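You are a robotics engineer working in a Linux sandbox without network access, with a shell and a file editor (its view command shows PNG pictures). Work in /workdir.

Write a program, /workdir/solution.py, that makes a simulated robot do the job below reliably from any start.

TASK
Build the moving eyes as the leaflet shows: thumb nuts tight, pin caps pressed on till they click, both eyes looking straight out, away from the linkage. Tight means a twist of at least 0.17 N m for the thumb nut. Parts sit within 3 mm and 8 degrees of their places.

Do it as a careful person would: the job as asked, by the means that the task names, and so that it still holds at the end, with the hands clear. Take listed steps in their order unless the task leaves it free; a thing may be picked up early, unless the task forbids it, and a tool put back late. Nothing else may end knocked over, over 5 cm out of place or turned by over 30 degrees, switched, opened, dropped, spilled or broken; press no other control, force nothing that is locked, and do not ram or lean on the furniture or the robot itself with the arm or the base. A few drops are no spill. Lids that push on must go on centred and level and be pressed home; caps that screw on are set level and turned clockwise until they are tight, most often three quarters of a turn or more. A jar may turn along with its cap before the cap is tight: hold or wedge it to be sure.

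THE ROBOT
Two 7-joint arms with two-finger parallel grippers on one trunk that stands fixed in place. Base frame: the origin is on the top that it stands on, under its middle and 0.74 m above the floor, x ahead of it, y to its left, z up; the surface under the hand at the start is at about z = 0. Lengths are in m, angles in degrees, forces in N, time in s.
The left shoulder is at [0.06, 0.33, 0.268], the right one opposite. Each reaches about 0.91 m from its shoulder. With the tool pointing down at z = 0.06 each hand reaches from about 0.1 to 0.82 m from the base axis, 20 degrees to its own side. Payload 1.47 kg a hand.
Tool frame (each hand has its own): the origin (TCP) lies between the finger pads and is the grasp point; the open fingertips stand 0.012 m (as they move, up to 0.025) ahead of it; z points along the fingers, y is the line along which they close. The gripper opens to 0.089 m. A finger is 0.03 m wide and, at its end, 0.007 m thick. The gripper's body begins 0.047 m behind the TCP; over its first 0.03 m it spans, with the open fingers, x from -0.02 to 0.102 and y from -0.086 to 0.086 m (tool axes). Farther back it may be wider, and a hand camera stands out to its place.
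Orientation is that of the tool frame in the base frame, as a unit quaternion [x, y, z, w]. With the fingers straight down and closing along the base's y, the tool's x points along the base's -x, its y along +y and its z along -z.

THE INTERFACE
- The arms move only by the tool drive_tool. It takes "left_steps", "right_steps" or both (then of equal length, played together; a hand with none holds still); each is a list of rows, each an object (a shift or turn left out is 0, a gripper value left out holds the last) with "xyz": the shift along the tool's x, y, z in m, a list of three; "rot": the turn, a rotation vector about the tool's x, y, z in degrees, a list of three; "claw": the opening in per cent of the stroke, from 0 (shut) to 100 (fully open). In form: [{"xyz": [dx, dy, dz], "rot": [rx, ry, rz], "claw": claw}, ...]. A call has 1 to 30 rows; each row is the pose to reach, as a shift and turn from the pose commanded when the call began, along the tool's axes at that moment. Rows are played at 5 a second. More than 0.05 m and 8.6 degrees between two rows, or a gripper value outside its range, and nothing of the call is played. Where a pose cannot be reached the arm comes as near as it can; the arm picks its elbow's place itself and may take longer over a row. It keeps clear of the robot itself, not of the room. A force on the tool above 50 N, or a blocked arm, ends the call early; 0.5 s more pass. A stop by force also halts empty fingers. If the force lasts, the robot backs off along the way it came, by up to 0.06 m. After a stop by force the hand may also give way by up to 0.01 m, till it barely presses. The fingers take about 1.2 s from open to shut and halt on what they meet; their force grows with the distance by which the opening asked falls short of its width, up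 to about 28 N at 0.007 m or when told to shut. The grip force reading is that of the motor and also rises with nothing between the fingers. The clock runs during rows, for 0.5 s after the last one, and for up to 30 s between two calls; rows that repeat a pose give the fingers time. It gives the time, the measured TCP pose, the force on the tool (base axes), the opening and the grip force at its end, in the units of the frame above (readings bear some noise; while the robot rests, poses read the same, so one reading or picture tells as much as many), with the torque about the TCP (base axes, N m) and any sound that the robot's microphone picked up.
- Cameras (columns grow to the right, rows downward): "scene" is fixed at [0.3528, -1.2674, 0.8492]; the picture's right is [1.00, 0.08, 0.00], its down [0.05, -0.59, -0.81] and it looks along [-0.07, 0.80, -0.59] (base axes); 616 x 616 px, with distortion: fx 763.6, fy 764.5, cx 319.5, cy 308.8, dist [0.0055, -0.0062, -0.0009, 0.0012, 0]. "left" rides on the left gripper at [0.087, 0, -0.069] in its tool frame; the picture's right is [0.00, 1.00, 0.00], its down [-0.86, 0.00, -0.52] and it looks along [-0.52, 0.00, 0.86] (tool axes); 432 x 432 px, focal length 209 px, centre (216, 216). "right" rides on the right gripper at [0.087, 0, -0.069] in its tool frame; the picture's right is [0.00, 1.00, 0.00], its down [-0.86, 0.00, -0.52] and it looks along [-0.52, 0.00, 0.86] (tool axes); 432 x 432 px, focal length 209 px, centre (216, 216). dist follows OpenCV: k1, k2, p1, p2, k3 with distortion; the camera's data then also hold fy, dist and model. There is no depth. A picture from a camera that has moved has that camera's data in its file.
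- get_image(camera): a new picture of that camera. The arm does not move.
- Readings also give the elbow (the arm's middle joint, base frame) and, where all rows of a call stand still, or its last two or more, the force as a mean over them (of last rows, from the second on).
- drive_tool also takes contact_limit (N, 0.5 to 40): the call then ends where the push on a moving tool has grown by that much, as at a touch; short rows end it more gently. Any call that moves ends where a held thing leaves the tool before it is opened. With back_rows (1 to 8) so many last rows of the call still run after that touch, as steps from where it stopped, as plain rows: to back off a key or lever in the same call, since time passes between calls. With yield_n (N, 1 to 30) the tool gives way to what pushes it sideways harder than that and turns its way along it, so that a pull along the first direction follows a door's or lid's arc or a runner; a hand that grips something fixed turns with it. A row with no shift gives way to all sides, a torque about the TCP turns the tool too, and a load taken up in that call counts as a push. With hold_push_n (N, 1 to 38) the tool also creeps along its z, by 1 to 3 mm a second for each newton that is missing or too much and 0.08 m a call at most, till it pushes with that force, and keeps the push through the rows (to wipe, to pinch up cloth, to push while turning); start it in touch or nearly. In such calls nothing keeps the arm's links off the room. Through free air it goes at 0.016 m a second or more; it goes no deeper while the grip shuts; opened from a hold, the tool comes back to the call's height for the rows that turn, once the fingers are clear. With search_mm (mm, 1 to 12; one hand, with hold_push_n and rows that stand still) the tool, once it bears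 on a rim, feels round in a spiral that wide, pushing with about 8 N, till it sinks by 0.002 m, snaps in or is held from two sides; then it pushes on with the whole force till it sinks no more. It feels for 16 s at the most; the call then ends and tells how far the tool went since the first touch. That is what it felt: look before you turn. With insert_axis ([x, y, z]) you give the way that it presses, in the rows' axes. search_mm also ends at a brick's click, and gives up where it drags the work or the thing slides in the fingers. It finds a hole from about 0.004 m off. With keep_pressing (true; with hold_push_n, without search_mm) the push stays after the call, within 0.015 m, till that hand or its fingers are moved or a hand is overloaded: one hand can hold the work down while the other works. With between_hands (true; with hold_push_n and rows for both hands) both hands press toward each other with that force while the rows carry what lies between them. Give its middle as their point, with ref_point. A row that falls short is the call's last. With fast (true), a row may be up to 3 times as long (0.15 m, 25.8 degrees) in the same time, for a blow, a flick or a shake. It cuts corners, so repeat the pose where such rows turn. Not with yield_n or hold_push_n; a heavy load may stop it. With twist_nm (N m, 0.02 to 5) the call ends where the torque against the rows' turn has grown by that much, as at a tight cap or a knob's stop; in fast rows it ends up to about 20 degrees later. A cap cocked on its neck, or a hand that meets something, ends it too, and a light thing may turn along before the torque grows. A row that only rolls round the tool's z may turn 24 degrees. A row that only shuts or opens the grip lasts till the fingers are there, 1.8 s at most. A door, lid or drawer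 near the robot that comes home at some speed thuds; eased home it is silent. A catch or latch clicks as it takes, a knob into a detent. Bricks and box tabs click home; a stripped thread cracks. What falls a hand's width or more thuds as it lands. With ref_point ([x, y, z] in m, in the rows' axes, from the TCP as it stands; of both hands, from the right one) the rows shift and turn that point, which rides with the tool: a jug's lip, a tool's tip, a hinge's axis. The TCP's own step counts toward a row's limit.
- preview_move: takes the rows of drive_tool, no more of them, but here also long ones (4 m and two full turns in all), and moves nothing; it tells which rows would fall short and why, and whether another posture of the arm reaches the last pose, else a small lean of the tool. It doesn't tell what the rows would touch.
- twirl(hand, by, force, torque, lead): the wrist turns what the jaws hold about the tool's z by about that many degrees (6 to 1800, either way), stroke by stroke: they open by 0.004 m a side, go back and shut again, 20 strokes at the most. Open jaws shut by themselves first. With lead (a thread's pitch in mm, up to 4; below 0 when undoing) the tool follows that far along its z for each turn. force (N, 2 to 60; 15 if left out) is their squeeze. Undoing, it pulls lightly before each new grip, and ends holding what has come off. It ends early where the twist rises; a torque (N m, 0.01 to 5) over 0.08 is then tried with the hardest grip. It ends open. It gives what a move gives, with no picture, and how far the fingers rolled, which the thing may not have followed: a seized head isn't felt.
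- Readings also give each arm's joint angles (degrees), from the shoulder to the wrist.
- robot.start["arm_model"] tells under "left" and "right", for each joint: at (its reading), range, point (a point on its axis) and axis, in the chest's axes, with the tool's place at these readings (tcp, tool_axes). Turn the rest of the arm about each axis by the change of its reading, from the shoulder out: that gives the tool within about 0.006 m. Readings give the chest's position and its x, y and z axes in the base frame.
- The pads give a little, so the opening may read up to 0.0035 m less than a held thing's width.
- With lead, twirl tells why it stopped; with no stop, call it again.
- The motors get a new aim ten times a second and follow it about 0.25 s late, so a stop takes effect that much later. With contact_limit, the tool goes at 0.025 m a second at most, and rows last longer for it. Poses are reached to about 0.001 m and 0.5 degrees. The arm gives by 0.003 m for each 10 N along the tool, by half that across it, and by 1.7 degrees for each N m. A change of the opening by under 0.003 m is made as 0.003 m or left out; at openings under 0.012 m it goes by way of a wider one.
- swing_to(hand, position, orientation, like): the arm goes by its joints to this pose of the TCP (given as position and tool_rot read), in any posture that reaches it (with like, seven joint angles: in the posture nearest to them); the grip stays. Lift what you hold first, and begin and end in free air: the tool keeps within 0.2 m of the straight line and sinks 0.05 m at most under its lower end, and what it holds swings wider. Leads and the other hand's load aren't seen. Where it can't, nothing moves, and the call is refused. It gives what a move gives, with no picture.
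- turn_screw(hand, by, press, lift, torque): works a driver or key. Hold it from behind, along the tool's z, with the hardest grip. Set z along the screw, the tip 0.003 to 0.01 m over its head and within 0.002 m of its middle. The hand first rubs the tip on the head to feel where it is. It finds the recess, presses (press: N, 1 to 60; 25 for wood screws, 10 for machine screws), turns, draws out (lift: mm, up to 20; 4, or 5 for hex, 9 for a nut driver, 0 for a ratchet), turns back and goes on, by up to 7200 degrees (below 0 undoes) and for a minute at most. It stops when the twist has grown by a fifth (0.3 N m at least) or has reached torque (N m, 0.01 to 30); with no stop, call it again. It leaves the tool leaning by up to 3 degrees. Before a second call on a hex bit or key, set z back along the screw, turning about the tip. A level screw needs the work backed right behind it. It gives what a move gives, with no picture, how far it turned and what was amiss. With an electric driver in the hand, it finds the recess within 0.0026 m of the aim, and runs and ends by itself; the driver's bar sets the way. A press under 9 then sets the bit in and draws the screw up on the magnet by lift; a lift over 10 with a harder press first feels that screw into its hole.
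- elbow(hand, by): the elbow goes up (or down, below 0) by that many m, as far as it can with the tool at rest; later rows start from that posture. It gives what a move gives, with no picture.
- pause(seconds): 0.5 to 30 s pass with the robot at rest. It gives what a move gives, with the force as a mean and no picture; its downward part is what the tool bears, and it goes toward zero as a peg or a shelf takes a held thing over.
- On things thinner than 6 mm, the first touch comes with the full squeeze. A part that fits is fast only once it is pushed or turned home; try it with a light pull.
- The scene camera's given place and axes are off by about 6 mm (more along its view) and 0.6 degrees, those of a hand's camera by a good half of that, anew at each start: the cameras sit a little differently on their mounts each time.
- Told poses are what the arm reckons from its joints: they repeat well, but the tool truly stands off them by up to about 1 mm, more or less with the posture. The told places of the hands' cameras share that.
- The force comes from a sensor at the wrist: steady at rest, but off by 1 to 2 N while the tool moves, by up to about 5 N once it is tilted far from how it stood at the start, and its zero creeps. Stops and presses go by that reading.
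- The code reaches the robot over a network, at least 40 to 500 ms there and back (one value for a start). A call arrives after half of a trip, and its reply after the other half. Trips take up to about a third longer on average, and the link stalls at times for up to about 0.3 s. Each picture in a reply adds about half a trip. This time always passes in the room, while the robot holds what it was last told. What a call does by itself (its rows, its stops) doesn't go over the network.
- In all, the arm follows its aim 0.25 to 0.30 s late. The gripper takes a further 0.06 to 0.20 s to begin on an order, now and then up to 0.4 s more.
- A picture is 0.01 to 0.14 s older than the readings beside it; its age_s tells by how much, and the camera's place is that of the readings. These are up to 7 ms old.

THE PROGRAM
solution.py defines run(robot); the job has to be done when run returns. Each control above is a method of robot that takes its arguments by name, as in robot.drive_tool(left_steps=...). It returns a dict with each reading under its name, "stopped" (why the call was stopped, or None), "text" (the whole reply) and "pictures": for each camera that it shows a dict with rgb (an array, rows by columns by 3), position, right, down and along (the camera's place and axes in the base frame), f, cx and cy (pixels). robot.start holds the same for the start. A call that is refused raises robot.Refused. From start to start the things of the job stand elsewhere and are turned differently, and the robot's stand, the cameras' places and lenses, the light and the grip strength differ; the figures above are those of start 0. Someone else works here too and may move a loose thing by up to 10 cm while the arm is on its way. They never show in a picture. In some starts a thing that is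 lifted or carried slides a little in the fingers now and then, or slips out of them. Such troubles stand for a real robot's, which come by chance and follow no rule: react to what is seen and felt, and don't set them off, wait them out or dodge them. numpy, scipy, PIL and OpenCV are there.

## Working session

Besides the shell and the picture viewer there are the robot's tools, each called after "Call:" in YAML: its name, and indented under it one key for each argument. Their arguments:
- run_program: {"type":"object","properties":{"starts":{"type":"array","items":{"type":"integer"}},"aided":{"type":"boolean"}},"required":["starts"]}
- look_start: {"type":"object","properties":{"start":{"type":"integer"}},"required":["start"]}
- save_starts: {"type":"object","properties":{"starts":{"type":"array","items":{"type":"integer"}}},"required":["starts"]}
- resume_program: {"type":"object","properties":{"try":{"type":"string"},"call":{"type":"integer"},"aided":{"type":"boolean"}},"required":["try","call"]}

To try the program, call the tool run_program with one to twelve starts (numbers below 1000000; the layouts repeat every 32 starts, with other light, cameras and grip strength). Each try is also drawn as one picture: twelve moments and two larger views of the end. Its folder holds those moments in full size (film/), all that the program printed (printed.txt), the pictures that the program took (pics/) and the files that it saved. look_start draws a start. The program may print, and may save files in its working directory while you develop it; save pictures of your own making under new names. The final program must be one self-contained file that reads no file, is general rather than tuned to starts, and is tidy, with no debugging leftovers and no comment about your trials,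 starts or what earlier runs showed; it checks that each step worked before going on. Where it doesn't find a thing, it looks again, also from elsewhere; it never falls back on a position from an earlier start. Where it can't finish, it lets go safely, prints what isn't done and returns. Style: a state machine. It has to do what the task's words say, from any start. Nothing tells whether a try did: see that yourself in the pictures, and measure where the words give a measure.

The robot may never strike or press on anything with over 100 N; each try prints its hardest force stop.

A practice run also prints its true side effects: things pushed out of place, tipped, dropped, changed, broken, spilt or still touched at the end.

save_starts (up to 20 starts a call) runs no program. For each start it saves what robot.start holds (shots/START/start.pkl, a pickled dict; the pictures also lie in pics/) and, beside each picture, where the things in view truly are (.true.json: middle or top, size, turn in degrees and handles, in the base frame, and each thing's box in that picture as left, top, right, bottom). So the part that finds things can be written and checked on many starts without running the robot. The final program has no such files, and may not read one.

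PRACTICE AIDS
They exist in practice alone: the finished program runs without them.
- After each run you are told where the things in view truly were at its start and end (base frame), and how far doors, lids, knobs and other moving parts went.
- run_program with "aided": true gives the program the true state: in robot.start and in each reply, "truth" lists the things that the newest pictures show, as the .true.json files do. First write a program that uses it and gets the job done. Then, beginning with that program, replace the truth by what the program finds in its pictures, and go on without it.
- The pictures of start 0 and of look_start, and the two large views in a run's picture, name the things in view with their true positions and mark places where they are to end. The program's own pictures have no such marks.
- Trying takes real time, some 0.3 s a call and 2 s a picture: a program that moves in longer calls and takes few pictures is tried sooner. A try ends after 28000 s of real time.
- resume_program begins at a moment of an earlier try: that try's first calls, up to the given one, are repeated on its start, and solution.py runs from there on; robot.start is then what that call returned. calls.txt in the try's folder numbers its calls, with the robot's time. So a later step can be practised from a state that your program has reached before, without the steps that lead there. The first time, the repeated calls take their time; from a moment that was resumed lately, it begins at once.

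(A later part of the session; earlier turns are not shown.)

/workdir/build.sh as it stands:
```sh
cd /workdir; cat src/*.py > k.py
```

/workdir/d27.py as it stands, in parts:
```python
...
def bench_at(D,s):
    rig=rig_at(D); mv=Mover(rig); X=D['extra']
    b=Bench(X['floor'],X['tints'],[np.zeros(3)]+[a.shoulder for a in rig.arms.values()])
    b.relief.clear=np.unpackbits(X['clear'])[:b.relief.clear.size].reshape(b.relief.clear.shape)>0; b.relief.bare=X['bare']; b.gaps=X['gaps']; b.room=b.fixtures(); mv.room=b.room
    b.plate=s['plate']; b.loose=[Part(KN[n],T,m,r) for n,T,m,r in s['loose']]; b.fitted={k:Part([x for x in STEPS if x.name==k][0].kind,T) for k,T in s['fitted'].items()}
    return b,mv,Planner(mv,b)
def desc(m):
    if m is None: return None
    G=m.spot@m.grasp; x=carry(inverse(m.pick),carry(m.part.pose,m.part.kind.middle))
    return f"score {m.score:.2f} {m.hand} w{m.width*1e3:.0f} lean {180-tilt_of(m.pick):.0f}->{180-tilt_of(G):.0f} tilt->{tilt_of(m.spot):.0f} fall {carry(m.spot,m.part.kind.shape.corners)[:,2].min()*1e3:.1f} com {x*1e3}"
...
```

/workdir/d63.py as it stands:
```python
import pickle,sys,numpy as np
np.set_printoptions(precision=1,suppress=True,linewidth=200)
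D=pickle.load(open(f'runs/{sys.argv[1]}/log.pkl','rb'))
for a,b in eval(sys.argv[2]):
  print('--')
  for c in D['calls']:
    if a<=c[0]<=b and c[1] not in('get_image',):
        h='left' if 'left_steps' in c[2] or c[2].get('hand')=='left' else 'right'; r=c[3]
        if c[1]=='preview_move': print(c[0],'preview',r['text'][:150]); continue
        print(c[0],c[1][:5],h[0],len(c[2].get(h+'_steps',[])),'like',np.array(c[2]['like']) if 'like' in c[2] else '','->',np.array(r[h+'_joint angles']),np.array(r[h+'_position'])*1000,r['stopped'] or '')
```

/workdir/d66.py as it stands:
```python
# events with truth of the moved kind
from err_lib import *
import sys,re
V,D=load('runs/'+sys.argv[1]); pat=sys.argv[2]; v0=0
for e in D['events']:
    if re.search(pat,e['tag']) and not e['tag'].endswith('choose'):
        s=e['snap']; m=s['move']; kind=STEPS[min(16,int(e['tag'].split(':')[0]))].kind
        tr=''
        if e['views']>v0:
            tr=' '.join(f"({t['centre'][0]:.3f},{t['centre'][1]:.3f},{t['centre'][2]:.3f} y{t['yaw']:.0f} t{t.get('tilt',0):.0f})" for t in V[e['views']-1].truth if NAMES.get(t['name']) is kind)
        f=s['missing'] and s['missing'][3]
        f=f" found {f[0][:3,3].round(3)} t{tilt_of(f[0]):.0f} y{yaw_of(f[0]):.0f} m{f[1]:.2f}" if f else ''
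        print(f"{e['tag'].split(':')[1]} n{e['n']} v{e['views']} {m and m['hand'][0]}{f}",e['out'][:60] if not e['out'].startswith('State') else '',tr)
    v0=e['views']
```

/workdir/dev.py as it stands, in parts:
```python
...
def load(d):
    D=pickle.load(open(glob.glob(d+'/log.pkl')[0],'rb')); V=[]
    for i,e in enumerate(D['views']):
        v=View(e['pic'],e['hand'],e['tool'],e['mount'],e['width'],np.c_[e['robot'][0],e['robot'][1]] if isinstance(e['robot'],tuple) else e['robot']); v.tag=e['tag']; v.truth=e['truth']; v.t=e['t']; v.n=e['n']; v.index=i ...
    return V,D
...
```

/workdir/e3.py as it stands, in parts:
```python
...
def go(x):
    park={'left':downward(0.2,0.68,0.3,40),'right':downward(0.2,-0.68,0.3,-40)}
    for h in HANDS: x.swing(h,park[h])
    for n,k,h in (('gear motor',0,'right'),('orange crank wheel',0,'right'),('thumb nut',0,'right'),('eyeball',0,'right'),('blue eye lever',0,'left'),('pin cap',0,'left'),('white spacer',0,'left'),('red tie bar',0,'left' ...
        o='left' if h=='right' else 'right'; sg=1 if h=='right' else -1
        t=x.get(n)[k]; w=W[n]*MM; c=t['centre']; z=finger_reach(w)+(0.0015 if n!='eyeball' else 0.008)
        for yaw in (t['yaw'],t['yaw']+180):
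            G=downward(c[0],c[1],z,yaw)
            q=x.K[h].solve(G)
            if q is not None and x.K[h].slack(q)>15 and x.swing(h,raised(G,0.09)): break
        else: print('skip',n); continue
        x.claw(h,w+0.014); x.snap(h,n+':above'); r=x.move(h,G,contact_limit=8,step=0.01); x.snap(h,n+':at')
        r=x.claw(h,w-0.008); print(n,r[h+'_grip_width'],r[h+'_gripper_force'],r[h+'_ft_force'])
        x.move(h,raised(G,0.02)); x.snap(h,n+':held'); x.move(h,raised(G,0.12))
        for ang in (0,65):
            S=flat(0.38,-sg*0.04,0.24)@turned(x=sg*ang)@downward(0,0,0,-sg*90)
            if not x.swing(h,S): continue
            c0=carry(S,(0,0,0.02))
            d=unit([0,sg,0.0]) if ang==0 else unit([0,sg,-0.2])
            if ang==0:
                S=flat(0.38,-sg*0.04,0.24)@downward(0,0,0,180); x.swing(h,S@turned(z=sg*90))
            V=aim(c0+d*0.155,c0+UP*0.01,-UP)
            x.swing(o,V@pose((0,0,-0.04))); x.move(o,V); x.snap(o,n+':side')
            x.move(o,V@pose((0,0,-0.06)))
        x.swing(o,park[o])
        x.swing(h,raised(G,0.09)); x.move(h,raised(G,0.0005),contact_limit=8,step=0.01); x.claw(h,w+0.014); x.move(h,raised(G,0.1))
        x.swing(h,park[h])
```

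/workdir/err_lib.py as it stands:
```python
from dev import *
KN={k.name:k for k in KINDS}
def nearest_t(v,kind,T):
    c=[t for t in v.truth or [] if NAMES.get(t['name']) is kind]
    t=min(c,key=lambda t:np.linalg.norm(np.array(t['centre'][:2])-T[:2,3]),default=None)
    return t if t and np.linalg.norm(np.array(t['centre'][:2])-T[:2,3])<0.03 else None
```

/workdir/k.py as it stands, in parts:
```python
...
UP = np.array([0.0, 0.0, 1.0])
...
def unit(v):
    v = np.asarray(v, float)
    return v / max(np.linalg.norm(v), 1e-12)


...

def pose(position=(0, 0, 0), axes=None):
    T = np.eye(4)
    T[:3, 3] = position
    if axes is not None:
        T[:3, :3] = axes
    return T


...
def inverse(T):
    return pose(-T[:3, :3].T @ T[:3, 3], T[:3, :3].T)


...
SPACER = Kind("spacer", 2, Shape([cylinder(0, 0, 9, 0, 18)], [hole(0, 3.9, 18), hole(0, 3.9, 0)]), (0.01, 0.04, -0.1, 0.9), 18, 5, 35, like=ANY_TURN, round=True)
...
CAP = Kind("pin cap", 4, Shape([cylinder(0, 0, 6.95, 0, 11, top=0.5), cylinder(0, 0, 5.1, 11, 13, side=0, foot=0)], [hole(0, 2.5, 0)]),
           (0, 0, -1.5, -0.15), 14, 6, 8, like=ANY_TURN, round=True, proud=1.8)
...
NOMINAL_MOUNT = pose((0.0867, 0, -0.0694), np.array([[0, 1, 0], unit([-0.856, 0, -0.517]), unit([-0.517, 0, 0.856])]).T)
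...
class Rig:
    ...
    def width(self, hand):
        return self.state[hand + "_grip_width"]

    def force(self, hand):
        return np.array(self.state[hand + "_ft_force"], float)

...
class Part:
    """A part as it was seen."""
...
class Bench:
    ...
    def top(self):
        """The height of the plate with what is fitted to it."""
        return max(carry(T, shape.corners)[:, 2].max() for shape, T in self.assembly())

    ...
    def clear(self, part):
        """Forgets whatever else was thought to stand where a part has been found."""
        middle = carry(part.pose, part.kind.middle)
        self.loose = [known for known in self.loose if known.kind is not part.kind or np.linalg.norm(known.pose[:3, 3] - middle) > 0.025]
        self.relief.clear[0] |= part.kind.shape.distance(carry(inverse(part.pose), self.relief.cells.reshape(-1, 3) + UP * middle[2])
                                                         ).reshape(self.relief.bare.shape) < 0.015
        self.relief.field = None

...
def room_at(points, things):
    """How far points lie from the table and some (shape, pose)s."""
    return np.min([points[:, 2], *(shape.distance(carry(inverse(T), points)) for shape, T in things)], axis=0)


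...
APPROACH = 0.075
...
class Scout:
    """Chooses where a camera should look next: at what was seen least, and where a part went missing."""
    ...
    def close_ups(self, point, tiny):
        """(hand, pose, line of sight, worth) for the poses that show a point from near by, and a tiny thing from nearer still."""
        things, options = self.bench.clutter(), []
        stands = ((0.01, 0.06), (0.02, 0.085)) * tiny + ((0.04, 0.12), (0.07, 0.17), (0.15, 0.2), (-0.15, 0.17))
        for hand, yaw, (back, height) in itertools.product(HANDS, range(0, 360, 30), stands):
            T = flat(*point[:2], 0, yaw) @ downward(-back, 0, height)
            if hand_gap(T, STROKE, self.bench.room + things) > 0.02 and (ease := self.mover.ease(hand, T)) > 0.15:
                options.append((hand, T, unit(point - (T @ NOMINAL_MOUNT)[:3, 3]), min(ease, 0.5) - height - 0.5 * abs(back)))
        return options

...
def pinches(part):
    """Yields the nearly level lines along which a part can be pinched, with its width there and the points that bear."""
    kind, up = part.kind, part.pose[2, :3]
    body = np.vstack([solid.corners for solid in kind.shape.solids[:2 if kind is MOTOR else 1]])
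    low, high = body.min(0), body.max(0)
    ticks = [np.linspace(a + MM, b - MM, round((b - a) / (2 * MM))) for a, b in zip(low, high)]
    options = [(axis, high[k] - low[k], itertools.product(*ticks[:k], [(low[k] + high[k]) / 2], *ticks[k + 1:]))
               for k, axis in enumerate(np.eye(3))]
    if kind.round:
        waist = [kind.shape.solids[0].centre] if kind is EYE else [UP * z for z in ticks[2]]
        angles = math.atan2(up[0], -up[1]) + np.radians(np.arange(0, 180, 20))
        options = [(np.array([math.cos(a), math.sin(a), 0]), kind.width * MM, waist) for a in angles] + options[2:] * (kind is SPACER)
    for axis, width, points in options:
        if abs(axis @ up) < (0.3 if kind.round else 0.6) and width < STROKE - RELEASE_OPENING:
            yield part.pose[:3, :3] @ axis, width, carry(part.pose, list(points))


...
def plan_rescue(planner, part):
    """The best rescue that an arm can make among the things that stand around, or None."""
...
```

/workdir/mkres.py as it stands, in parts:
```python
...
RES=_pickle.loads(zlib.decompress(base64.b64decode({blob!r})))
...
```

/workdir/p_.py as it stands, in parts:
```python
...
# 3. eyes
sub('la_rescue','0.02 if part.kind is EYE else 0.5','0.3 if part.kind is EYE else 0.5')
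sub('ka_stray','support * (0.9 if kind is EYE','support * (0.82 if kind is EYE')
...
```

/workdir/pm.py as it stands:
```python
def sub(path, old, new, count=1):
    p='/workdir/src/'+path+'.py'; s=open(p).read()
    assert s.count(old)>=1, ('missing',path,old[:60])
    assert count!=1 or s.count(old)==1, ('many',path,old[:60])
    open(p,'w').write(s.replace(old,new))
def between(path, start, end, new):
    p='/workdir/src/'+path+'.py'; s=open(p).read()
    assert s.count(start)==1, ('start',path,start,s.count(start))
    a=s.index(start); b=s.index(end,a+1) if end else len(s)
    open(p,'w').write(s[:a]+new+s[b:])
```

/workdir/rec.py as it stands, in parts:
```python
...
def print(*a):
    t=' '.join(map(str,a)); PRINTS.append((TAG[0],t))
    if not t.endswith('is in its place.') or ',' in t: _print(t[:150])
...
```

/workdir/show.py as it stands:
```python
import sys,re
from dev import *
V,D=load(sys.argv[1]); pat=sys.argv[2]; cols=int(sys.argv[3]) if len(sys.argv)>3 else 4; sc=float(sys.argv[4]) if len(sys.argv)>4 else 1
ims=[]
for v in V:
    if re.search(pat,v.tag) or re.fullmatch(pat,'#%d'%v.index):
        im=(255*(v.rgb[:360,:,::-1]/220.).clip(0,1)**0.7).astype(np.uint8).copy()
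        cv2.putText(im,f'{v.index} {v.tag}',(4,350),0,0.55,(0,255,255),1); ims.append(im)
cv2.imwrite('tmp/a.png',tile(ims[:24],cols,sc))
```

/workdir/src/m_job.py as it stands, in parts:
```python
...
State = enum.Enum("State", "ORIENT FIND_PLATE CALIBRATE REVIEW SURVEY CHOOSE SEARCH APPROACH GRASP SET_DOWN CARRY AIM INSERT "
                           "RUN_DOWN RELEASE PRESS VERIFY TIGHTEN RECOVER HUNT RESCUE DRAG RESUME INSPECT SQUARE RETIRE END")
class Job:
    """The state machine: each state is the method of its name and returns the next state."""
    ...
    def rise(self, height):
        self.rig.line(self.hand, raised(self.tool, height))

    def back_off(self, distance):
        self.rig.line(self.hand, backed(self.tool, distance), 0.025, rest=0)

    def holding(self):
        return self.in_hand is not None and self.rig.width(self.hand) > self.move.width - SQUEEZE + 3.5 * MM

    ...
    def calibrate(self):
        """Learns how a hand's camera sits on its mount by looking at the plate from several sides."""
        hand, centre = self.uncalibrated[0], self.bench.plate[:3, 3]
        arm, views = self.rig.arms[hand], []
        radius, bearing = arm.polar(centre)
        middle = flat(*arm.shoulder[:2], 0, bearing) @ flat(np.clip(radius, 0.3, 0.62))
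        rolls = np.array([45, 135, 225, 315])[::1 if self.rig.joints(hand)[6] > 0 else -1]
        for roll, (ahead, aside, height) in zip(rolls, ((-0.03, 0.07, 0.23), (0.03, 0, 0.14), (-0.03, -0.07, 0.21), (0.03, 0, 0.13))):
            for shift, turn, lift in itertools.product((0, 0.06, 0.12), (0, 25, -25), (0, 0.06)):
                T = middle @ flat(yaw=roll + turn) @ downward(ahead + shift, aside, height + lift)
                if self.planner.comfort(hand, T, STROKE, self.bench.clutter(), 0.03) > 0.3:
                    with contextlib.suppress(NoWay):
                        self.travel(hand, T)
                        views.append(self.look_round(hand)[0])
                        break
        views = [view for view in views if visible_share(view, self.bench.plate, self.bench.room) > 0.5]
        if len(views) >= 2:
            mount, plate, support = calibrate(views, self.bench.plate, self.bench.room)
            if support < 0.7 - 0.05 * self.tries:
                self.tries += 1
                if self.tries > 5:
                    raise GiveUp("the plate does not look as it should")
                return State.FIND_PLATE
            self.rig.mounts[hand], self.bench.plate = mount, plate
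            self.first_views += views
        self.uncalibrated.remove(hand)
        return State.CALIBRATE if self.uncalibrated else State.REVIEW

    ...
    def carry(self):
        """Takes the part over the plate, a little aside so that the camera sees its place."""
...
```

```bash
cd /workdir; python3 d66.py 048_start224 '^15:' | head -22 | cut -c1-230;  python3 d66.py 048_start225 '^14:' | head -90 | cut -c1-190
```

```text
approach n867 v170 r  (0.183,-0.055,0.017 y155 t0) (0.244,0.042,0.017 y-54 t0)
grasp n872 v171 r  (0.183,-0.055,0.017 y155 t0) (0.244,0.042,0.017 y-54 t0)
carry n873 v171 r Trouble('the part slipped out of the right hand') 
recover n875 v172 r  (-0.033,0.059,0.018 y-100 t144)
hunt n887 v175 r  (0.183,-0.055,0.017 y155 t0) (-0.033,0.059,0.018 y-100 t144)
hunt n898 v178 r found [ 0.493 -0.18   0.043] t45 y134 m0.38  (-0.033,0.059,0.018 y-100 t144)
hunt n910 v181 r found [ 0.493 -0.18   0.043] t45 y134 m0.38  (0.183,-0.055,0.017 y155 t0) (-0.033,0.059,0.018 y-100 t144)
hunt n914 v182 r found [ 0.493 -0.18   0.043] t45 y134 m0.38  (0.183,-0.055,0.017 y155 t0) (-0.033,0.059,0.018 y-100 t144)
hunt n918 v183 r found [ 0.493 -0.18   0.043] t45 y134 m0.38  (0.183,-0.055,0.017 y155 t0) (-0.033,0.059,0.018 y-100 t144)
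hunt n922 v184 r found [ 0.493 -0.18   0.043] t45 y134 m0.38  (0.183,-0.055,0.017 y155 t0) (-0.033,0.059,0.018 y-100 t144)
hunt n942 v187 r found [-0.04   0.065  0.031] t142 y2 m0.57  (0.183,-0.055,0.017 y155 t0) (-0.033,0.059,0.018 y-100 t144)
rescue n954 v187 l NoWay('the left hand has no way to [-0.048  0.071  0.07 ]') 
recover n955 v187 l  
set_down n955 v187 l NoWay('the left hand has no way to [0.242 0.035 0.031]') 
recover n956 v187 l  
set_down n956 v187 l NoWay('the left hand has no way to [ 0.152 -0.119  0.031]') 
recover n957 v187 l  
set_down n957 v187 l NoWay('the left hand has no way to [ 0.229 -0.118  0.031]') 
recover n958 v187 l  
set_down n958 v187 l NoWay('the left hand has no way to [0.322 0.035 0.031]') 
recover n959 v187 l  
set_down n959 v187 l NoWay('the left hand has no way to [0.172 0.021 0.031]') 
approach n574 v124 r  (0.345,-0.159,0.052 y168 t0) (0.317,-0.130,0.060 y140 t0)
grasp n579 v125 r Trouble('the fingers shut to 6.8 mm') (0.345,-0.159,0.052 y168 t0) (0.317,-0.130,0.060 y140 t0)
recover n581 v126 r  (0.345,-0.159,0.052 y168 t0) (0.317,-0.130,0.060 y140 t0)
hunt n601 v129 r  (0.345,-0.159,0.052 y168 t0) (0.317,-0.130,0.060 y140 t0)
hunt n618 v132 r found [ 0.705 -0.133  0.007] t90 y-72 m0.62  (0.345,-0.159,0.052 y168 t0) (0.317,-0.130,0.060 y140 t0)
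rescue n618 v132 r found [ 0.705 -0.133  0.007] t90 y-72 m0.62  
drag n618 v132 r Trouble('the fallen pin cap is out of reach') 
recover n619 v133 r  (0.345,-0.159,0.052 y168 t0) (0.317,-0.130,0.060 y140 t0)
hunt n637 v136 r found [ 0.704 -0.133  0.007] t90 y104 m0.45  (0.345,-0.159,0.052 y168 t0) (0.317,-0.130,0.060 y140 t0)
hunt n642 v137 r found [ 0.704 -0.133  0.007] t90 y104 m0.45  (0.345,-0.159,0.052 y168 t0) (0.317,-0.130,0.060 y140 t0)
hunt n646 v138 r found [ 0.704 -0.133  0.007] t90 y104 m0.45  (0.345,-0.159,0.052 y168 t0) (0.317,-0.130,0.060 y140 t0)
hunt n658 v141 r found [ 0.704 -0.133  0.007] t90 y104 m0.45  (0.345,-0.159,0.052 y168 t0) (0.317,-0.130,0.060 y140 t0)
hunt n670 v144 r found [ 0.704 -0.133  0.007] t90 y104 m0.45  (0.345,-0.159,0.052 y168 t0) (0.317,-0.130,0.060 y140 t0)
hunt n682 v147 r found [ 0.704 -0.133  0.007] t90 y104 m0.45  (0.345,-0.159,0.052 y168 t0) (0.317,-0.130,0.060 y140 t0)
rescue n682 v147 r found [ 0.704 -0.133  0.007] t90 y104 m0.45  
drag n682 v147 r Trouble('the fallen pin cap is out of reach') 
recover n683 v148 r  (0.345,-0.159,0.052 y168 t0) (0.317,-0.130,0.060 y140 t0)
hunt n703 v151 r  (0.345,-0.159,0.052 y168 t0) (0.317,-0.130,0.060 y140 t0)
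hunt n721 v154 r  (0.345,-0.159,0.052 y168 t0) (0.317,-0.130,0.060 y140 t0)
hunt n726 v155 r  (0.345,-0.159,0.052 y168 t0) (0.317,-0.130,0.060 y140 t0)
hunt n739 v158 r  (0.345,-0.159,0.052 y168 t0) (0.317,-0.130,0.060 y140 t0)
hunt n749 v161 r  (0.345,-0.159,0.052 y168 t0) (0.317,-0.130,0.060 y140 t0)
hunt n766 v164 r  (0.345,-0.159,0.052 y168 t0) (0.317,-0.130,0.060 y140 t0)
hunt n778 v167 r  (0.345,-0.159,0.052 y168 t0) (0.317,-0.130,0.060 y140 t0)
hunt n789 v170 r  (0.345,-0.159,0.052 y168 t0) (0.317,-0.130,0.060 y140 t0)
hunt n805 v173 r  (0.345,-0.159,0.052 y168 t0) (0.317,-0.130,0.060 y140 t0)
hunt n819 v176 r  (0.345,-0.159,0.052 y168 t0) (0.317,-0.130,0.060 y140 t0)
hunt n833 v179 r  (0.345,-0.159,0.052 y168 t0) (0.317,-0.130,0.060 y140 t0)
hunt n846 v182 r found [ 0.268 -0.103  0.016] t73 y101 m0.36  (0.345,-0.159,0.052 y168 t0) (0.317,-0.130,0.060 y140 t0)
rescue n846 v182 r found [ 0.268 -0.103  0.016] t73 y101 m0.36  
drag n846 v182 r Trouble('the fallen pin cap is out of reach') 
recover n847 v183 r  (0.345,-0.159,0.052 y168 t0) (0.317,-0.130,0.060 y140 t0)
hunt n858 v186 r  (0.345,-0.159,0.052 y168 t0) (0.317,-0.130,0.060 y140 t0)
hunt n869 v189 r  (0.345,-0.159,0.052 y168 t0) (0.317,-0.130,0.060 y140 t0)
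hunt n882 v192 r  (0.345,-0.159,0.052 y168 t0) (0.317,-0.130,0.060 y140 t0)
hunt n893 v195 r  (0.345,-0.159,0.052 y168 t0) (0.317,-0.130,0.060 y140 t0)
hunt n905 v198 r  (0.345,-0.159,0.052 y168 t0) (0.317,-0.130,0.060 y140 t0)
hunt n918 v201 r  (0.345,-0.159,0.052 y168 t0) (0.317,-0.130,0.060 y140 t0)
hunt n934 v204 r  (0.345,-0.159,0.052 y168 t0) (0.317,-0.130,0.060 y140 t0)
hunt n947 v207 r  (0.345,-0.159,0.052 y168 t0) (0.317,-0.130,0.060 y140 t0)
inspect n958 v210 r  (0.345,-0.159,0.052 y168 t0) (0.317,-0.130,0.060 y140 t0)
approach n970 v211 r Trouble('the pin cap does not stand upright') (0.345,-0.159,0.052 y168 t0) (0.317,-0.130,0.060 y140 t0)
recover n972 v212 r  (0.345,-0.159,0.052 y168 t0) (0.317,-0.130,0.060 y140 t0)
hunt n991 v215 r found [ 0.704 -0.133  0.007] t90 y-76 m0.46  (0.345,-0.159,0.052 y168 t0) (0.317,-0.130,0.060 y140 t0)
hunt n1015 v218 r found [ 0.704 -0.133  0.007] t90 y-76 m0.46  (0.345,-0.159,0.052 y168 t0) (0.317,-0.130,0.060 y140 t0)
hunt n1020 v219 r found [ 0.704 -0.133  0.007] t90 y-76 m0.46  (0.345,-0.159,0.052 y168 t0) (0.317,-0.130,0.060 y140 t0)
hunt n1032 v222 r found [ 0.704 -0.133  0.007] t90 y-76 m0.46  (0.345,-0.159,0.052 y168 t0) (0.317,-0.130,0.060 y140 t0)
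hunt n1043 v225 r found [ 0.704 -0.133  0.007] t90 y-76 m0.46  (0.345,-0.159,0.052 y168 t0) (0.317,-0.130,0.060 y140 t0)
rescue n1043 v225 r found [ 0.704 -0.133  0.007] t90 y-76 m0.46  
drag n1043 v225 r Trouble('the fallen pin cap is out of reach') 
recover n1044 v226 r  (0.345,-0.159,0.052 y168 t0) (0.317,-0.130,0.060 y140 t0)
hunt n1058 v229 r  (0.345,-0.159,0.052 y168 t0) (0.317,-0.130,0.060 y140 t0)
hunt n1075 v232 r  (0.345,-0.159,0.052 y168 t0) (0.317,-0.130,0.060 y140 t0)
hunt n1095 v235 r found [ 0.704 -0.134  0.007] t90 y108 m0.58  (0.345,-0.159,0.052 y168 t0) (0.317,-0.130,0.060 y140 t0)
rescue n1095 v235 r found [ 0.704 -0.134  0.007] t90 y108 m0.58  
drag n1095 v235 r Trouble('the fallen pin cap is out of reach') 
recover n1096 v236 r  (0.345,-0.159,0.052 y168 t0) (0.317,-0.130,0.060 y140 t0)
hunt n1114 v239 r  (0.345,-0.159,0.052 y168 t0) (0.317,-0.130,0.060 y140 t0)
hunt n1119 v240 r  (0.345,-0.159,0.052 y168 t0) (0.317,-0.130,0.060 y140 t0)
hunt n1123 v241 r  (0.345,-0.159,0.052 y168 t0) (0.317,-0.130,0.060 y140 t0)
hunt n1135 v244 r  (0.345,-0.159,0.052 y168 t0) (0.317,-0.130,0.060 y140 t0)
hunt n1147 v247 r  (0.345,-0.159,0.052 y168 t0) (0.317,-0.130,0.060 y140 t0)
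hunt n1160 v250 r  (0.345,-0.159,0.052 y168 t0) (0.317,-0.130,0.060 y140 t0)
hunt n1171 v253 r  (0.345,-0.159,0.052 y168 t0) (0.317,-0.130,0.060 y140 t0)
hunt n1187 v256 r  (0.345,-0.159,0.052 y168 t0) (0.317,-0.130,0.060 y140 t0)
hunt n1199 v259 r  (0.345,-0.159,0.052 y168 t0) (0.317,-0.130,0.060 y140 t0)
hunt n1210 v262 r  (0.345,-0.159,0.052 y168 t0) (0.317,-0.130,0.060 y140 t0)
hunt n1222 v265 r  (0.345,-0.159,0.052 y168 t0) (0.317,-0.130,0.060 y140 t0)
hunt n1238 v268 r  (0.345,-0.159,0.052 y168 t0) (0.317,-0.130,0.060 y140 t0)
hunt n1252 v271 r  (0.345,-0.159,0.052 y168 t0) (0.317,-0.130,0.060 y140 t0)
hunt n1265 v274 r  (0.345,-0.159,0.052 y168 t0) (0.317,-0.130,0.060 y140 t0)
hunt n1280 v277 r  (0.345,-0.159,0.052 y168 t0) (0.317,-0.130,0.060 y140 t0)
hunt n1293 v280 r  (0.345,-0.159,0.052 y168 t0) (0.317,-0.130,0.060 y140 t0)
hunt n1320 v283 r  (0.345,-0.159,0.052 y168 t0) (0.317,-0.130,0.060 y140 t0)
hunt n1320 v283 r  
hunt n1341 v286 r  (0.345,-0.159,0.052 y168 t0) (0.317,-0.130,0.060 y140 t0)
hunt n1358 v289 r  (0.345,-0.159,0.052 y168 t0) (0.317,-0.130,0.060 y140 t0)
hunt n1369 v292 r  (0.345,-0.159,0.052 y168 t0) (0.317,-0.130,0.060 y140 t0)
hunt n1388 v295 r  (0.345,-0.159,0.052 y168 t0) (0.317,-0.130,0.060 y140 t0)
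hunt n1410 v298 r  (0.345,-0.159,0.052 y168 t0) (0.317,-0.130,0.060 y140 t0)
hunt n1428 v301 r  (0.345,-0.159,0.052 y168 t0) (0.317,-0.130,0.060 y140 t0)
hunt n1440 v304 r  (0.345,-0.159,0.052 y168 t0) (0.317,-0.130,0.060 y140 t0)
inspect n1452 v307 r  (0.345,-0.159,0.052 y168 t0) (0.317,-0.130,0.060 y140 t0)
approach n1464 v308 r Trouble('the pin cap does not stand upright') (0.345,-0.159,0.052 y168 t0) (0.317,-0.130,0.060 y140 t0)
recover n1466 v309 r  (0.345,-0.159,0.052 y168 t0) (0.317,-0.130,0.060 y140 t0)
hunt n1480 v312 r found [ 0.708 -0.127  0.011] t127 y116 m0.63  (0.345,-0.159,0.052 y168 t0) (0.317,-0.130,0.060 y140 t0)
rescue n1488 v312 r  
set_down n1499 v313 r  (0.345,-0.159,0.052 y168 t0) (0.317,-0.130,0.060 y140 t0)
hunt n1513 v316 r found [ 0.573 -0.255  0.007] t91 y-104 m0.71  (0.345,-0.159,0.052 y168 t0) (0.317,-0.130,0.060 y140 t0)
rescue n1521 v316 r  
```

```bash
cd /workdir; python3 show.py runs/048_start225 '#(12[4-9]|13[0-6]|211|308|31[01])' 6 0.5; cp tmp/a.png tmp/b.png; python3 show.py runs/048_start224 '#(17[01]|18[3-6])' 6 0.5; python3 ev.py 048_start225 '^14:' | head -4 | cut -c1-160; python3 d63.py 048_start224 '[(940,956)]' | cut -c1-250; python3 d63.py 048_start225 '[(570,581)]' | cut -c1-250
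```

```text
14:choose n567-567 v123-123 real1 cpu1 dt0 r turn75 lean-22 hold0 st0.0 sc0.07 [ 0.704 -0.135] [ 0.18 -0.03] 
14:approach n567-574 v123-124 real6 cpu0 dt9 
14:grasp n574-579 v124-125 real4 cpu0 dt8 Trouble('the fingers shut to 6.8 mm')
14:recover n579-581 v125-126 real1 cpu0 dt1 
--
940 preview every row is in reach
941 drive l 4 like  -> [  85.3  -21.8    0.6  148.6    0.5   53.2 -124.3] [ 83.8  -5.7 169.7] 
943 drive l 1 like  -> [  85.2  -21.7    0.9  148.5    0.1   53.3 -123.9] [ 83.6  -6.  169.9] 
944 swing l 0 like [  88.5    4.5  -20.5  129.5  -33.2   82.8 -107.1] -> [  79.7    4.2  -11.8  129.4  -33.5   83.1 -107.1] [300.9  86.8 163.9] 
945 swing l 0 like [121.3 -23.9 -21.1 168.4 -22.6  68.9 -73.6] -> [123.3 -24.4 -23.1 168.4 -23.4  69.2 -72.7] [ 82.4 195.3  72.1] 
946 swing l 0 like [108.6 -26.1  12.7 169.8 -19.6  65.2 -76.5] -> [107.  -26.1  14.6 169.7 -18.8  65.1 -77.2] [ 62.3 168.7  84.1] 
947 swing l 0 like [130.4 -18.8  -1.3 165.9 -32.3  51.5 -48.7] -> [127.6 -18.7   2.  165.9 -31.3  51.2 -49.3] [-19.5 112.   71. ] 
948 swing l 0 like [138.4 -21.6   0.  164.7 -40.6  49.4 -51.7] -> [135.  -21.7   3.7 164.8 -39.1  48.7 -52.6] [-72.3  93.3  95.2] 
949 preview every row is in reach
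950 drive l 3 like  -> [134.8 -21.5   3.7 164.7 -39.2  48.6 -52.7] [-72.1  92.2  95.1] 
951 drive l 3 like  -> [129.7 -15.    2.8 165.6 -47.7  41.3 -48. ] [-58.5  80.9  64.7] 
952 drive l 15 like  -> [124.   -5.4   1.5 164.4 -61.2  34.5 -39.3] [-43.7  67.7  29.5] 
953 drive l 1 like  -> [124.1  -5.7   1.6 164.4 -60.9  34.7 -39.5] [-43.7  67.3  30.9] 
954 drive l 21 like  -> [124.6  -8.7   1.9 165.1 -57.5  35.9 -42.7] [-44.6  68.9  41. ] 
955 drive l 4 like  -> [124.6  -8.7   1.9 165.1 -57.5  35.9 -42.7] [-44.5  68.9  41. ] 
956 drive l 4 like  -> [124.6  -8.7   1.9 165.1 -57.5  35.9 -42.7] [-44.5  68.9  41. ] 
--
570 swing r 0 like [ 6.9 46.9  0.  71.6 24.7 63.6 78.8] -> [ 5.6 47.1  1.9 71.3 23.2 63.7 79.8] [ 708.6 -172.9  100.9] 
571 preview every row is in reach
572 drive r 3 like  -> [ 5.6 46.5  2.  72.3 23.4 62.7 79.4] [ 708.5 -172.9  100.8] 
573 drive r 1 like  -> [ 5.6 46.5  2.  72.3 23.4 62.7 79.4] [ 708.5 -173.   100.7] 
575 drive r 4 like  -> [ 7.  50.6  2.5 72.9 23.9 58.3 78.9] [ 706.  -155.2   55.3] 
576 drive r 10 like  -> [ 7.9 52.9  2.7 72.9 24.3 55.5 79.1] [ 705.7 -145.4   31.7] 
578 drive r 1 like  -> [ 7.9 52.2  2.7 73.2 24.4 55.2 79.1] [ 708.1 -146.    37.3] stopped in row 1 (right hand): the held thing left the tool; the commanded pose is now the measured one
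579 drive r 1 like  -> [ 7.9 52.2  2.7 73.2 24.4 55.2 79.1] [ 708.  -146.2   37.2] 
580 drive r 4 like  -> [ 5.7 46.   1.7 72.2 23.5 62.9 79.7] [ 710.5 -174.2  107. ] 
```

View /workdir/tmp/b.png

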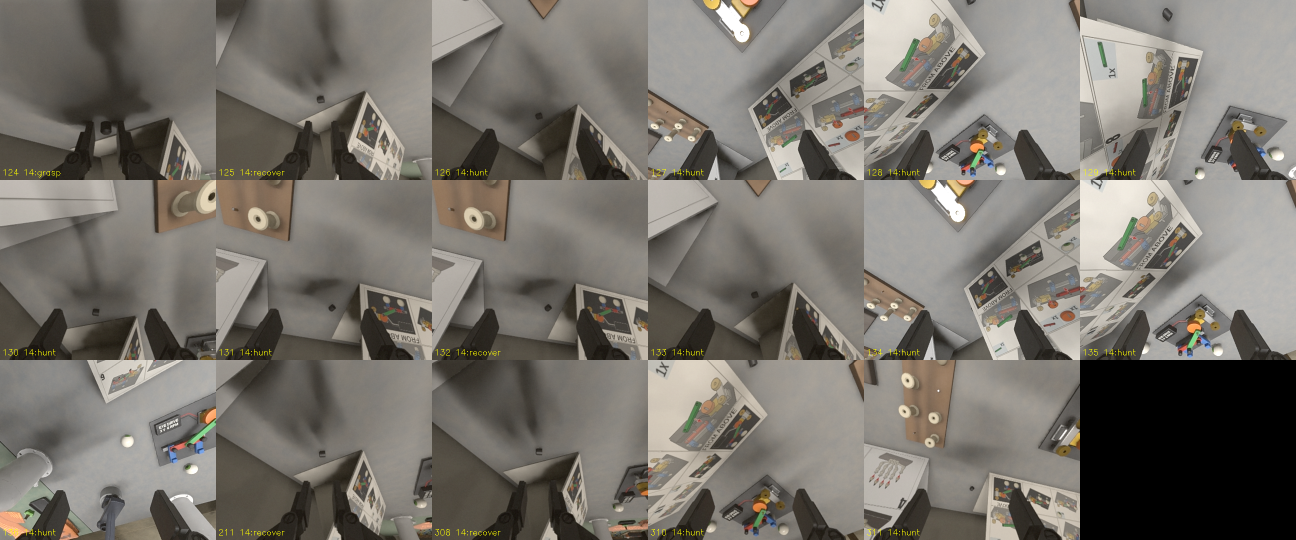

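View /workdir/tmp/a.png

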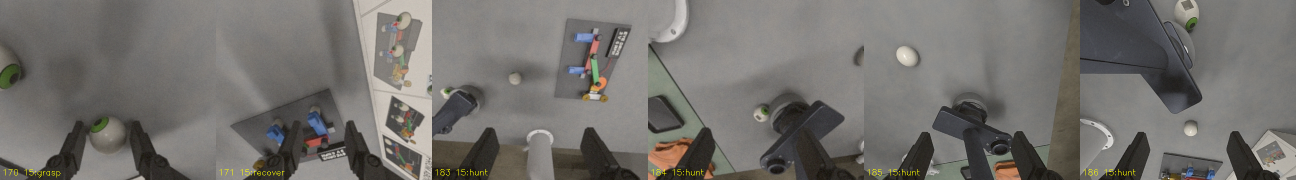

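```bash
cd /workdir; python3 - <<'E'
import pickle,numpy as np
from k import *
np.set_printoptions(precision=4,suppress=True)
D=pickle.load(open(f'runs/048_start225/log.pkl','rb'))
for c in D['calls']:
    if c[0] in (575,576,577,578,579): o=c[3]; print(c[0],c[1],{k:(v if not isinstance(v,list) else (len(v),v[-1])) for k,v in c[2].items()},[o.get('right_'+k) for k in ('position','ft_force','torque','grip_width','gripper_force')],o.get('heard'),o['text'][-160:].replace('\n','|'))
for e in D['events']:
    if e['tag'] in('14:approach','14:grasp') and e['n']<580: m=e['snap']['move']; print(m['pick'],m['pose'][:3,3])
print([ (t['name'],t['centre'],t['tilt']) for t in D['views'][124]['truth']][:16])
D=pickle.load(open(f'runs/048_start224/log.pkl','rb'))
for c in D['calls']:
    if c[0] in (954,955): o=c[3]; print(c[0],c[1],o['text'][-330:].replace('\n','|'))
E
```

```text
575 drive_tool {'right_steps': (4, {'xyz': [0.00010001281007246399, 0.0003906603377131779, 0.048061877493404875], 'rot': [-0.2721380117089917, 0.03252635396071764, 0.0037290724881230944]})} [[0.706, -0.1552, 0.0553], [0.7, -0.9, 0.1], [0.12, 0.08, 0.04], 0.026, 0.0] None ts allow a turn about the tool's z of: [100.0, -280.0]|chest position: [-0.0001, 0.0002, 0.2682]|chest axes: [[1.0, 0.0, 0.0], [0.0, 1.0, 0.0], [0.0, 0.0, 1.0]]
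576 drive_tool {'right_steps': (10, {'xyz': [-0.00023993007551412204, -0.0004398725166844253, 0.026199807249222606], 'rot': [0.28250101339556644, 0.07063588595103686, 0.3128070341133]}), 'contact_limit': 6} [[0.7057, -0.1454, 0.0317], [0.6, -0.9, -0.2], [0.15, 0.07, 0.05], 0.026, 0.1] None ts allow a turn about the tool's z of: [100.0, -290.0]|chest position: [-0.0001, 0.0002, 0.2682]|chest axes: [[1.0, 0.0, 0.0], [0.0, 1.0, 0.0], [0.0, 0.0, 1.0]]
577 get_image {'camera': 'right'} [None, None, None, None, None] None taken
578 drive_tool {'right_steps': (1, {'claw': 6.741573033707866})} [[0.7081, -0.146, 0.0373], [0.9, -0.8, 1.2], [0.1, 0.06, 0.02], 0.0068, 0.7] None xes: [[1.0, 0.0, 0.0], [0.0, 1.0, 0.0], [0.0, 0.0, 1.0]]|stopped in row 1 (right hand): the held thing left the tool; the commanded pose is now the measured one
579 drive_tool {'right_steps': (1, {'claw': 24.719101123595504})} [[0.708, -0.1462, 0.0372], [0.5, -0.7, -0.1], [0.12, 0.06, 0.03], 0.0216, 0.0] None ts allow a turn about the tool's z of: [100.0, -290.0]|chest position: [-0.0001, 0.0002, 0.2682]|chest axes: [[1.0, 0.0, 0.0], [0.0, 1.0, 0.0], [0.0, 0.0, 1.0]]
[[ 0.1048 -0.9936 -0.0423  0.7052]
 [-0.9212 -0.1131  0.3722 -0.1452]
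 [-0.3746  0.     -0.9272  0.0311]
 [ 0.      0.      0.      1.    ]] [ 0.7041 -0.1354  0.    ]
[[ 0.1048 -0.9936 -0.0423  0.7052]
 [-0.9212 -0.1131  0.3722 -0.1439]
 [-0.3746  0.     -0.9272  0.0311]
 [ 0.      0.      0.      1.    ]] [ 0.7041 -0.1341  0.    ]
[('eye drive plate', [0.348, -0.145, 0.024], 0), ('white spacer', [0.257, -0.133, 0.018], 0), ('blue eye lever', [0.273, -0.117, 0.04], 0), ('eyeball', [0.241, -0.237, 0.017], 0), ('white spacer', [0.313, -0.19, 0.018], 0), ('blue eye lever', [0.329, -0.174, 0.04], 0), ('eyeball', [0.258, 0.037, 0.017], 0), ('gear motor', [0.418, -0.162, 0.025], 0), ('motor strap', [0.435, -0.179, 0.035], 0), ('orange crank wheel', [0.401, -0.144, 0.047], 0), ('red tie bar', [0.317, -0.13, 0.049], 0), ('green link', [0.355, -0.142, 0.049], 0), ('thumb nut', [0.413, -0.201, 0.045], 0), ('thumb nut', [0.456, -0.159, 0.045], 0), ('pin cap', [0.345, -0.159, 0.052], 0), ('pin cap', [0.317, -0.13, 0.06], 0)]
954 drive_tool 04, -0.09, 0.01]|right_grip_width: 0.0888|right_gripper_force: 0.1|right_joint angles: [92.6, -24.9, 1.0, 69.9, 0.6, 135.1, 89.2]|right_elbow: [0.0629, -0.4061, 0.556]|left joints allow a turn about the tool's z of: [30.0, 0.0]|chest position: [-0.0, -0.0001, 0.268]|chest axes: [[1.0, 0.0, 0.0], [0.0, 1.0, 0.0], [0.0, 0.0, 1.0]]
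955 drive_tool .0, -0.11, 0.01]|right_grip_width: 0.0888|right_gripper_force: 0.0|right_joint angles: [92.6, -24.9, 1.0, 69.9, 0.6, 135.1, 89.2]|right_elbow: [0.0629, -0.4061, 0.556]|left joints allow a turn about the tool's z of: [30.0, 0.0]|chest position: [-0.0, -0.0001, 0.268]|chest axes: [[1.0, 0.0, 0.0], [0.0, 1.0, 0.0], [0.0, 0.0, 1.0]]
```

```bash
cd /workdir; cat > d84.py <<'E'
import pickle,sys,glob,numpy as np
np.set_printoptions(precision=1,suppress=True)
for d in sorted(glob.glob(sys.argv[1])):
    D=pickle.load(open(d+'/log.pkl','rb')); last={}
    for n,name,k,o,tag in D['calls']:
        for h in ('left','right'):
            r=k.get(h+'_steps')
            if name=='drive_tool' and r and len(r)==1 and 'claw' in r[0] and h in last:
                dv=(np.array(o[h+'_position'])-last[h][0])*1e3
                mv=[e for e in D['events'] if e['n']>=n][0]['snap']['move']
                if np.linalg.norm(dv)>1.5 or (mv and mv['lean'] and abs(mv['lean'])>20 and tag.endswith('grasp')): print(d[5:],n,tag,h[0],dv,'z%.0f'%(o[h+'_position'][2]*1e3),'w%.0f->%.0f'%(last[h][1]*1e3,o[h+'_grip_width']*1e3),mv and mv['lean'],(o['stopped'] or '')[25:60])
            if h+'_position' in o: last[h]=np.array(o[h+'_position']),o[h+'_grip_width']
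E
python3 d84.py 'runs/04[1268]_*' | head -60
```

```text
041_start102 93 0:grasp r [ 0.  -0.1  0.1] z36 w40->28 -22 
041_start102 315 4:release l [-0.4  0.6 -2.7] z36 w17->26 0 
041_start102 430 8:grasp r [ 0.  -0.2  0.2] z30 w50->38 -22 
041_start102 524 11:release l [-0.3  0.4 -2.1] z76 w14->22 0 
041_start105 298 3:set_down l [-0.9  0.1 -2.2] z28 w24->32 12 
041_start108 334 5:grasp r [-0.1  0.1  0. ] z31 w30->18 -22 
041_start108 385 7:grasp l [ 0.1 -0.2  0.5] z32 w54->18 -22 
041_start109 101 0:grasp l [0.  0.1 0.1] z37 w54->28 -22 
041_start111 98 0:grasp l [ 0.  -0.1  0. ] z36 w40->28 -22 
041_start111 343 4:grasp l [ 0.1 -0.1  0. ] z32 w32->18 -22 
041_start111 404 4:grasp l [ 0.1 -0.1  0.1] z32 w30->17 -22 
041_start111 434 5:grasp r [ 0.1  0.  -0.1] z32 w30->17 -22 
041_start111 462 6:grasp l [0.  0.1 0.2] z31 w30->18 -22 
041_start111 481 6:release l [-1.7 -0.8 -0.4] z58 w18->26 -22 
041_start111 491 7:grasp l [0.2 0.  0.1] z31 w30->18 -22 
041_start111 650 11:release r [-0.2 -1.  -3.1] z76 w14->22 -12 
041_start115 250 3:rescue r [0.2 1.5 0.2] z120 w88->33 None 
041_start115 263 3:set_down r [-0.5  0.9 -1.1] z27 w24->32 None 
041_start115 764 14:grasp r [ 0.1 -0.1  0. ] z33 w26->14 -22 
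041_start117 483 9:grasp r [0.  0.  0.2] z31 w28->16 -22 
041_start119 321 4:release l [ 0.2 -0.2 -2.2] z37 w18->26 0 
041_start119 510 11:release l [ 0.   0.6 -2.4] z75 w14->22 0 
041_start121 362 7:grasp l [-0.2 -0.3  0.5] z31 w44->18 -22 
041_start124 94 0:grasp r [-0.2  0.   0. ] z36 w40->28 22 
041_start124 313 5:grasp l [0.  0.  0.1] z31 w30->18 -22 
041_start124 495 11:release l [ 0.2  0.2 -2.4] z75 w14->22 0 
042_start128 224 3:grasp r [ 0.1 -0.1  0.1] z32 w36->25 -22 
042_start128 387 5:grasp l [ 0.  -0.1  0.1] z32 w30->17 -22 
042_start128 487 9:recover r [-1.7  3.8 -0.1] z102 w7->24 0 
042_start128 707 14:grasp r [ 0.3 -0.2  0. ] z32 w26->14 -22 
042_start129 390 6:grasp l [0.  0.1 0.2] z32 w30->18 -22 
042_start129 758 14:grasp r [ 0.  -0.1  0.1] z31 w26->14 -22 
042_start129 794 14:release l [ 0.9  1.  -2.5] z83 w14->22 0 
042_start132 307 4:grasp r [0.1 0.  0.2] z32 w30->17 -22 
042_start132 316 4:release r [-0.5 -1.5 -2.2] z38 w17->26 -22 
042_start132 361 6:grasp l [ 0.2 -0.1  0.2] z31 w30->18 -22 
042_start132 421 8:release r [ 0.  -0.4 -2.9] z57 w38->46 0 
042_start132 649 15:release l [-0.6  0.2 -1.6] z66 w39->48 12 
042_start133 425 9:grasp r [0.1 0.  0.1] z32 w28->16 -22 
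042_start133 450 10:grasp r [0.8 0.2 3.2] z35 w50->14 -33 
042_start135 543 13:recover r [-1.7  3.8  1.2] z118 w6->22 0 
042_start135 621 13:release l [-0.2  0.2 -2.7] z83 w14->22 0 
042_start136 397 7:grasp l [0.  0.1 0. ] z32 w30->18 -33 
042_start136 630 13:release r [-0.1 -0.5 -2.4] z84 w14->22 0 
042_start136 667 14:release r [-0.3 -0.2 -2.6] z84 w14->22 -12 
042_start139 390 5:grasp r [0.  0.1 0.2] z32 w30->18 -22 
042_start139 624 13:approach l [0.9 1.4 0.1] z106 w0->26 0 
042_start139 639 13:release l [-0.4  1.1 -2.1] z84 w14->22 0 
042_start139 668 14:grasp r [0.  0.  0.1] z33 w26->14 -22 
042_start142 121 1:grasp l [-0.1  0.1  0.1] z31 w30->18 22 
042_start142 443 7:grasp l [-0.1 -0.2 -0.1] z31 w45->18 -33 
042_start142 677 14:grasp l [0.1 0.  0.1] z33 w26->14 -22 
042_start142 758 16:grasp r [0.2 0.1 0.3] z32 w52->40 -22 
042_start144 104 0:grasp r [0.1 0.1 0.2] z36 w40->28 -22 
042_start144 127 1:grasp r [-0.2 -0.1  0.1] z32 w30->18 -22 
042_start144 357 5:grasp r [-0.2  0.1  0.1] z32 w30->18 -22 
042_start144 742 14:grasp r [0.  0.1 0.2] z33 w26->14 -22 
042_start145 323 5:grasp r [0.1 0.  0.1] z32 w30->18 -22 
042_start145 598 14:release l [ 0.4  1.  -2.1] z84 w14->22 0 
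042_start145 646 16:grasp l [ 1.1 -0.3  0.6] z32 w52->40 22 
```

```bash
cd /workdir; grep -n "def hides" -A14 src/c_shapes.py | tail -22; python3 - <<'E'
from pm import *
sub('m_job','''            with contextlib.suppress(NoWay):
                self.rise(max(0.0, self.bench.top() + 0.016 - (self.tool @ self.in_hand)[2, 3]))
            spots''','''            with contextlib.suppress(NoWay):
                self.lift_clear()
            spots''')
sub('m_job','''    def holding(self):''','''    def lift_clear(self):
        """Lifts the held part over the height of the assembly, or backs out where the way up is barred."""
        try:
            self.rise(max(0.0, self.bench.top() + 0.016 - (self.tool @ self.in_hand)[2, 3]))
        except NoWay:
            self.back_off(APPROACH)

    def holding(self):''')
sub('la_rescue','options[2:] * (kind is SPACER)','options[2:] * (kind in (SPACER, CAP))')
sub('l_plan','''                options.append((hand, T, unit(point - (T @ NOMINAL_MOUNT)[:3, 3]), min(ease, 0.5) - height - 0.5 * abs(back)))
''','''                eye = (T @ NOMINAL_MOUNT)[:3, 3]
                hidden = room_at(np.linspace(eye, point + UP * 0.01, 30), self.bench.room).min() < 0
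                options.append((hand, T, unit(point - eye), min(ease, 0.5) - height - 0.5 * abs(back) - hidden))
''')
E
sh build.sh; cat > t.py <<'E'
from d27 import *
D=pickle.load(open('runs/048_start225/log.pkl','rb')); s=[e for e in D['events'] if e['tag']=='14:hunt' and e['n']==618][0]['snap']
b,mv,pl=bench_at(D,s); T=s['missing'][3][0]; p=Part(CAP,T); b.clear(p); t0=time.time()
print(carry(inverse(b.floor),T[:3,3]),s['room'],carry(inverse(b.floor),T[:3,3]+T[:3,2])-carry(inverse(b.floor),T[:3,3]))
print(desc(plan_rescue(pl,p)),time.time()-t0)
sc=Scout(mv,b)
for o in sorted(sc.close_ups(T[:3,3]*[1,1,0],True),key=lambda o:-o[3])[:12]: print(o[0],o[1][:3,3],o[2],round(o[3],2))
E
python3 t.py
```

```text
143:    def hides(self, eye, points, margin):
144-        """Which points lie behind or within the solids, grown by the margin."""
145-        rays = points - eye
146-        units = rays / np.linalg.norm(rays, axis=1)[:, None]
147-        hidden = np.zeros(len(points), bool)
148-        for solid, (centre, radius) in zip(self.solids, self.spheres):
149-            offset = centre - eye
150-            near = np.flatnonzero(offset @ offset - (units @ offset) ** 2 < (radius + 2 * abs(margin)) ** 2)
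151-            if len(near):
152-                room = solid.planes[:, 3] + margin - solid.planes[:, :3] @ eye
153-                speed = rays[near] @ solid.planes[:, :3].T + 1e-12
154-                when = room / speed
155-                enter = np.where(speed < 0, when, 0).max(1)
156-                leave = np.where(speed > 0, when, 1).min(1)
157-                hidden[near] |= enter < np.minimum(leave, 1)
[0.593 0.069 0.007] [(np.float64(-1.5030000000000001), np.float64(-0.20099999999999885)), (np.float64(0.14100000000000146), np.float64(0.5630000000000018)), (np.float64(0.737000000000002), np.float64(1.4990000000000028))] [0.455 0.89  0.   ]
score 0.12 right w11 lean 20->56 tilt->36 fall 9.2 com [-2.867 -0.58  27.808] 7.439324140548706
right [ 0.685 -0.168  0.12 ] [ 0.278  0.482 -0.831] 0.36
right [ 0.705 -0.173  0.12 ] [ 0.     0.556 -0.831] 0.36
right [ 0.67  -0.193  0.17 ] [ 0.274  0.474 -0.837] 0.29
right [ 0.705 -0.203  0.17 ] [ 0.     0.548 -0.837] 0.29
right [ 0.74  -0.193  0.17 ] [-0.274  0.474 -0.837] 0.29
left [ 0.555 -0.133  0.17 ] [ 0.256 -0.    -0.967] 0.25
right [ 0.555 -0.133  0.17 ] [ 0.256 -0.    -0.967] 0.25
right [ 0.575 -0.208  0.17 ] [ 0.221  0.128 -0.967] 0.25
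right [ 0.63  -0.263  0.17 ] [ 0.128  0.221 -0.967] 0.25
right [ 0.705 -0.283  0.17 ] [ 0.     0.256 -0.967] 0.25
right [ 0.63  -0.263  0.2  ] [ 0.33   0.572 -0.751] 0.22
right [ 0.705 -0.283  0.2  ] [ 0.     0.66  -0.751] 0.22
```

```bash
cd /workdir; python3 - <<'E'
from pm import *
sub('l_plan','(0.15, 0.2), (-0.15, 0.17))','(0.15, 0.2), (-0.11, 0.17), (-0.15, 0.2))')
E
sh build.sh; cat > tmp/x.py <<'E'
_o2=Job.orient
def _o3(self):
    r=_o2(self); f=RES['s']['missing'][3]; self.missing.found=Part(self.missing.kind,f[0],f[1]); self.bench.clear(self.missing.found); return State.RESCUE
Job.orient=_o3
E
python3 mkres.py 048_start224 942 99 tmp/x.py
```

```text
15:hunt []
```

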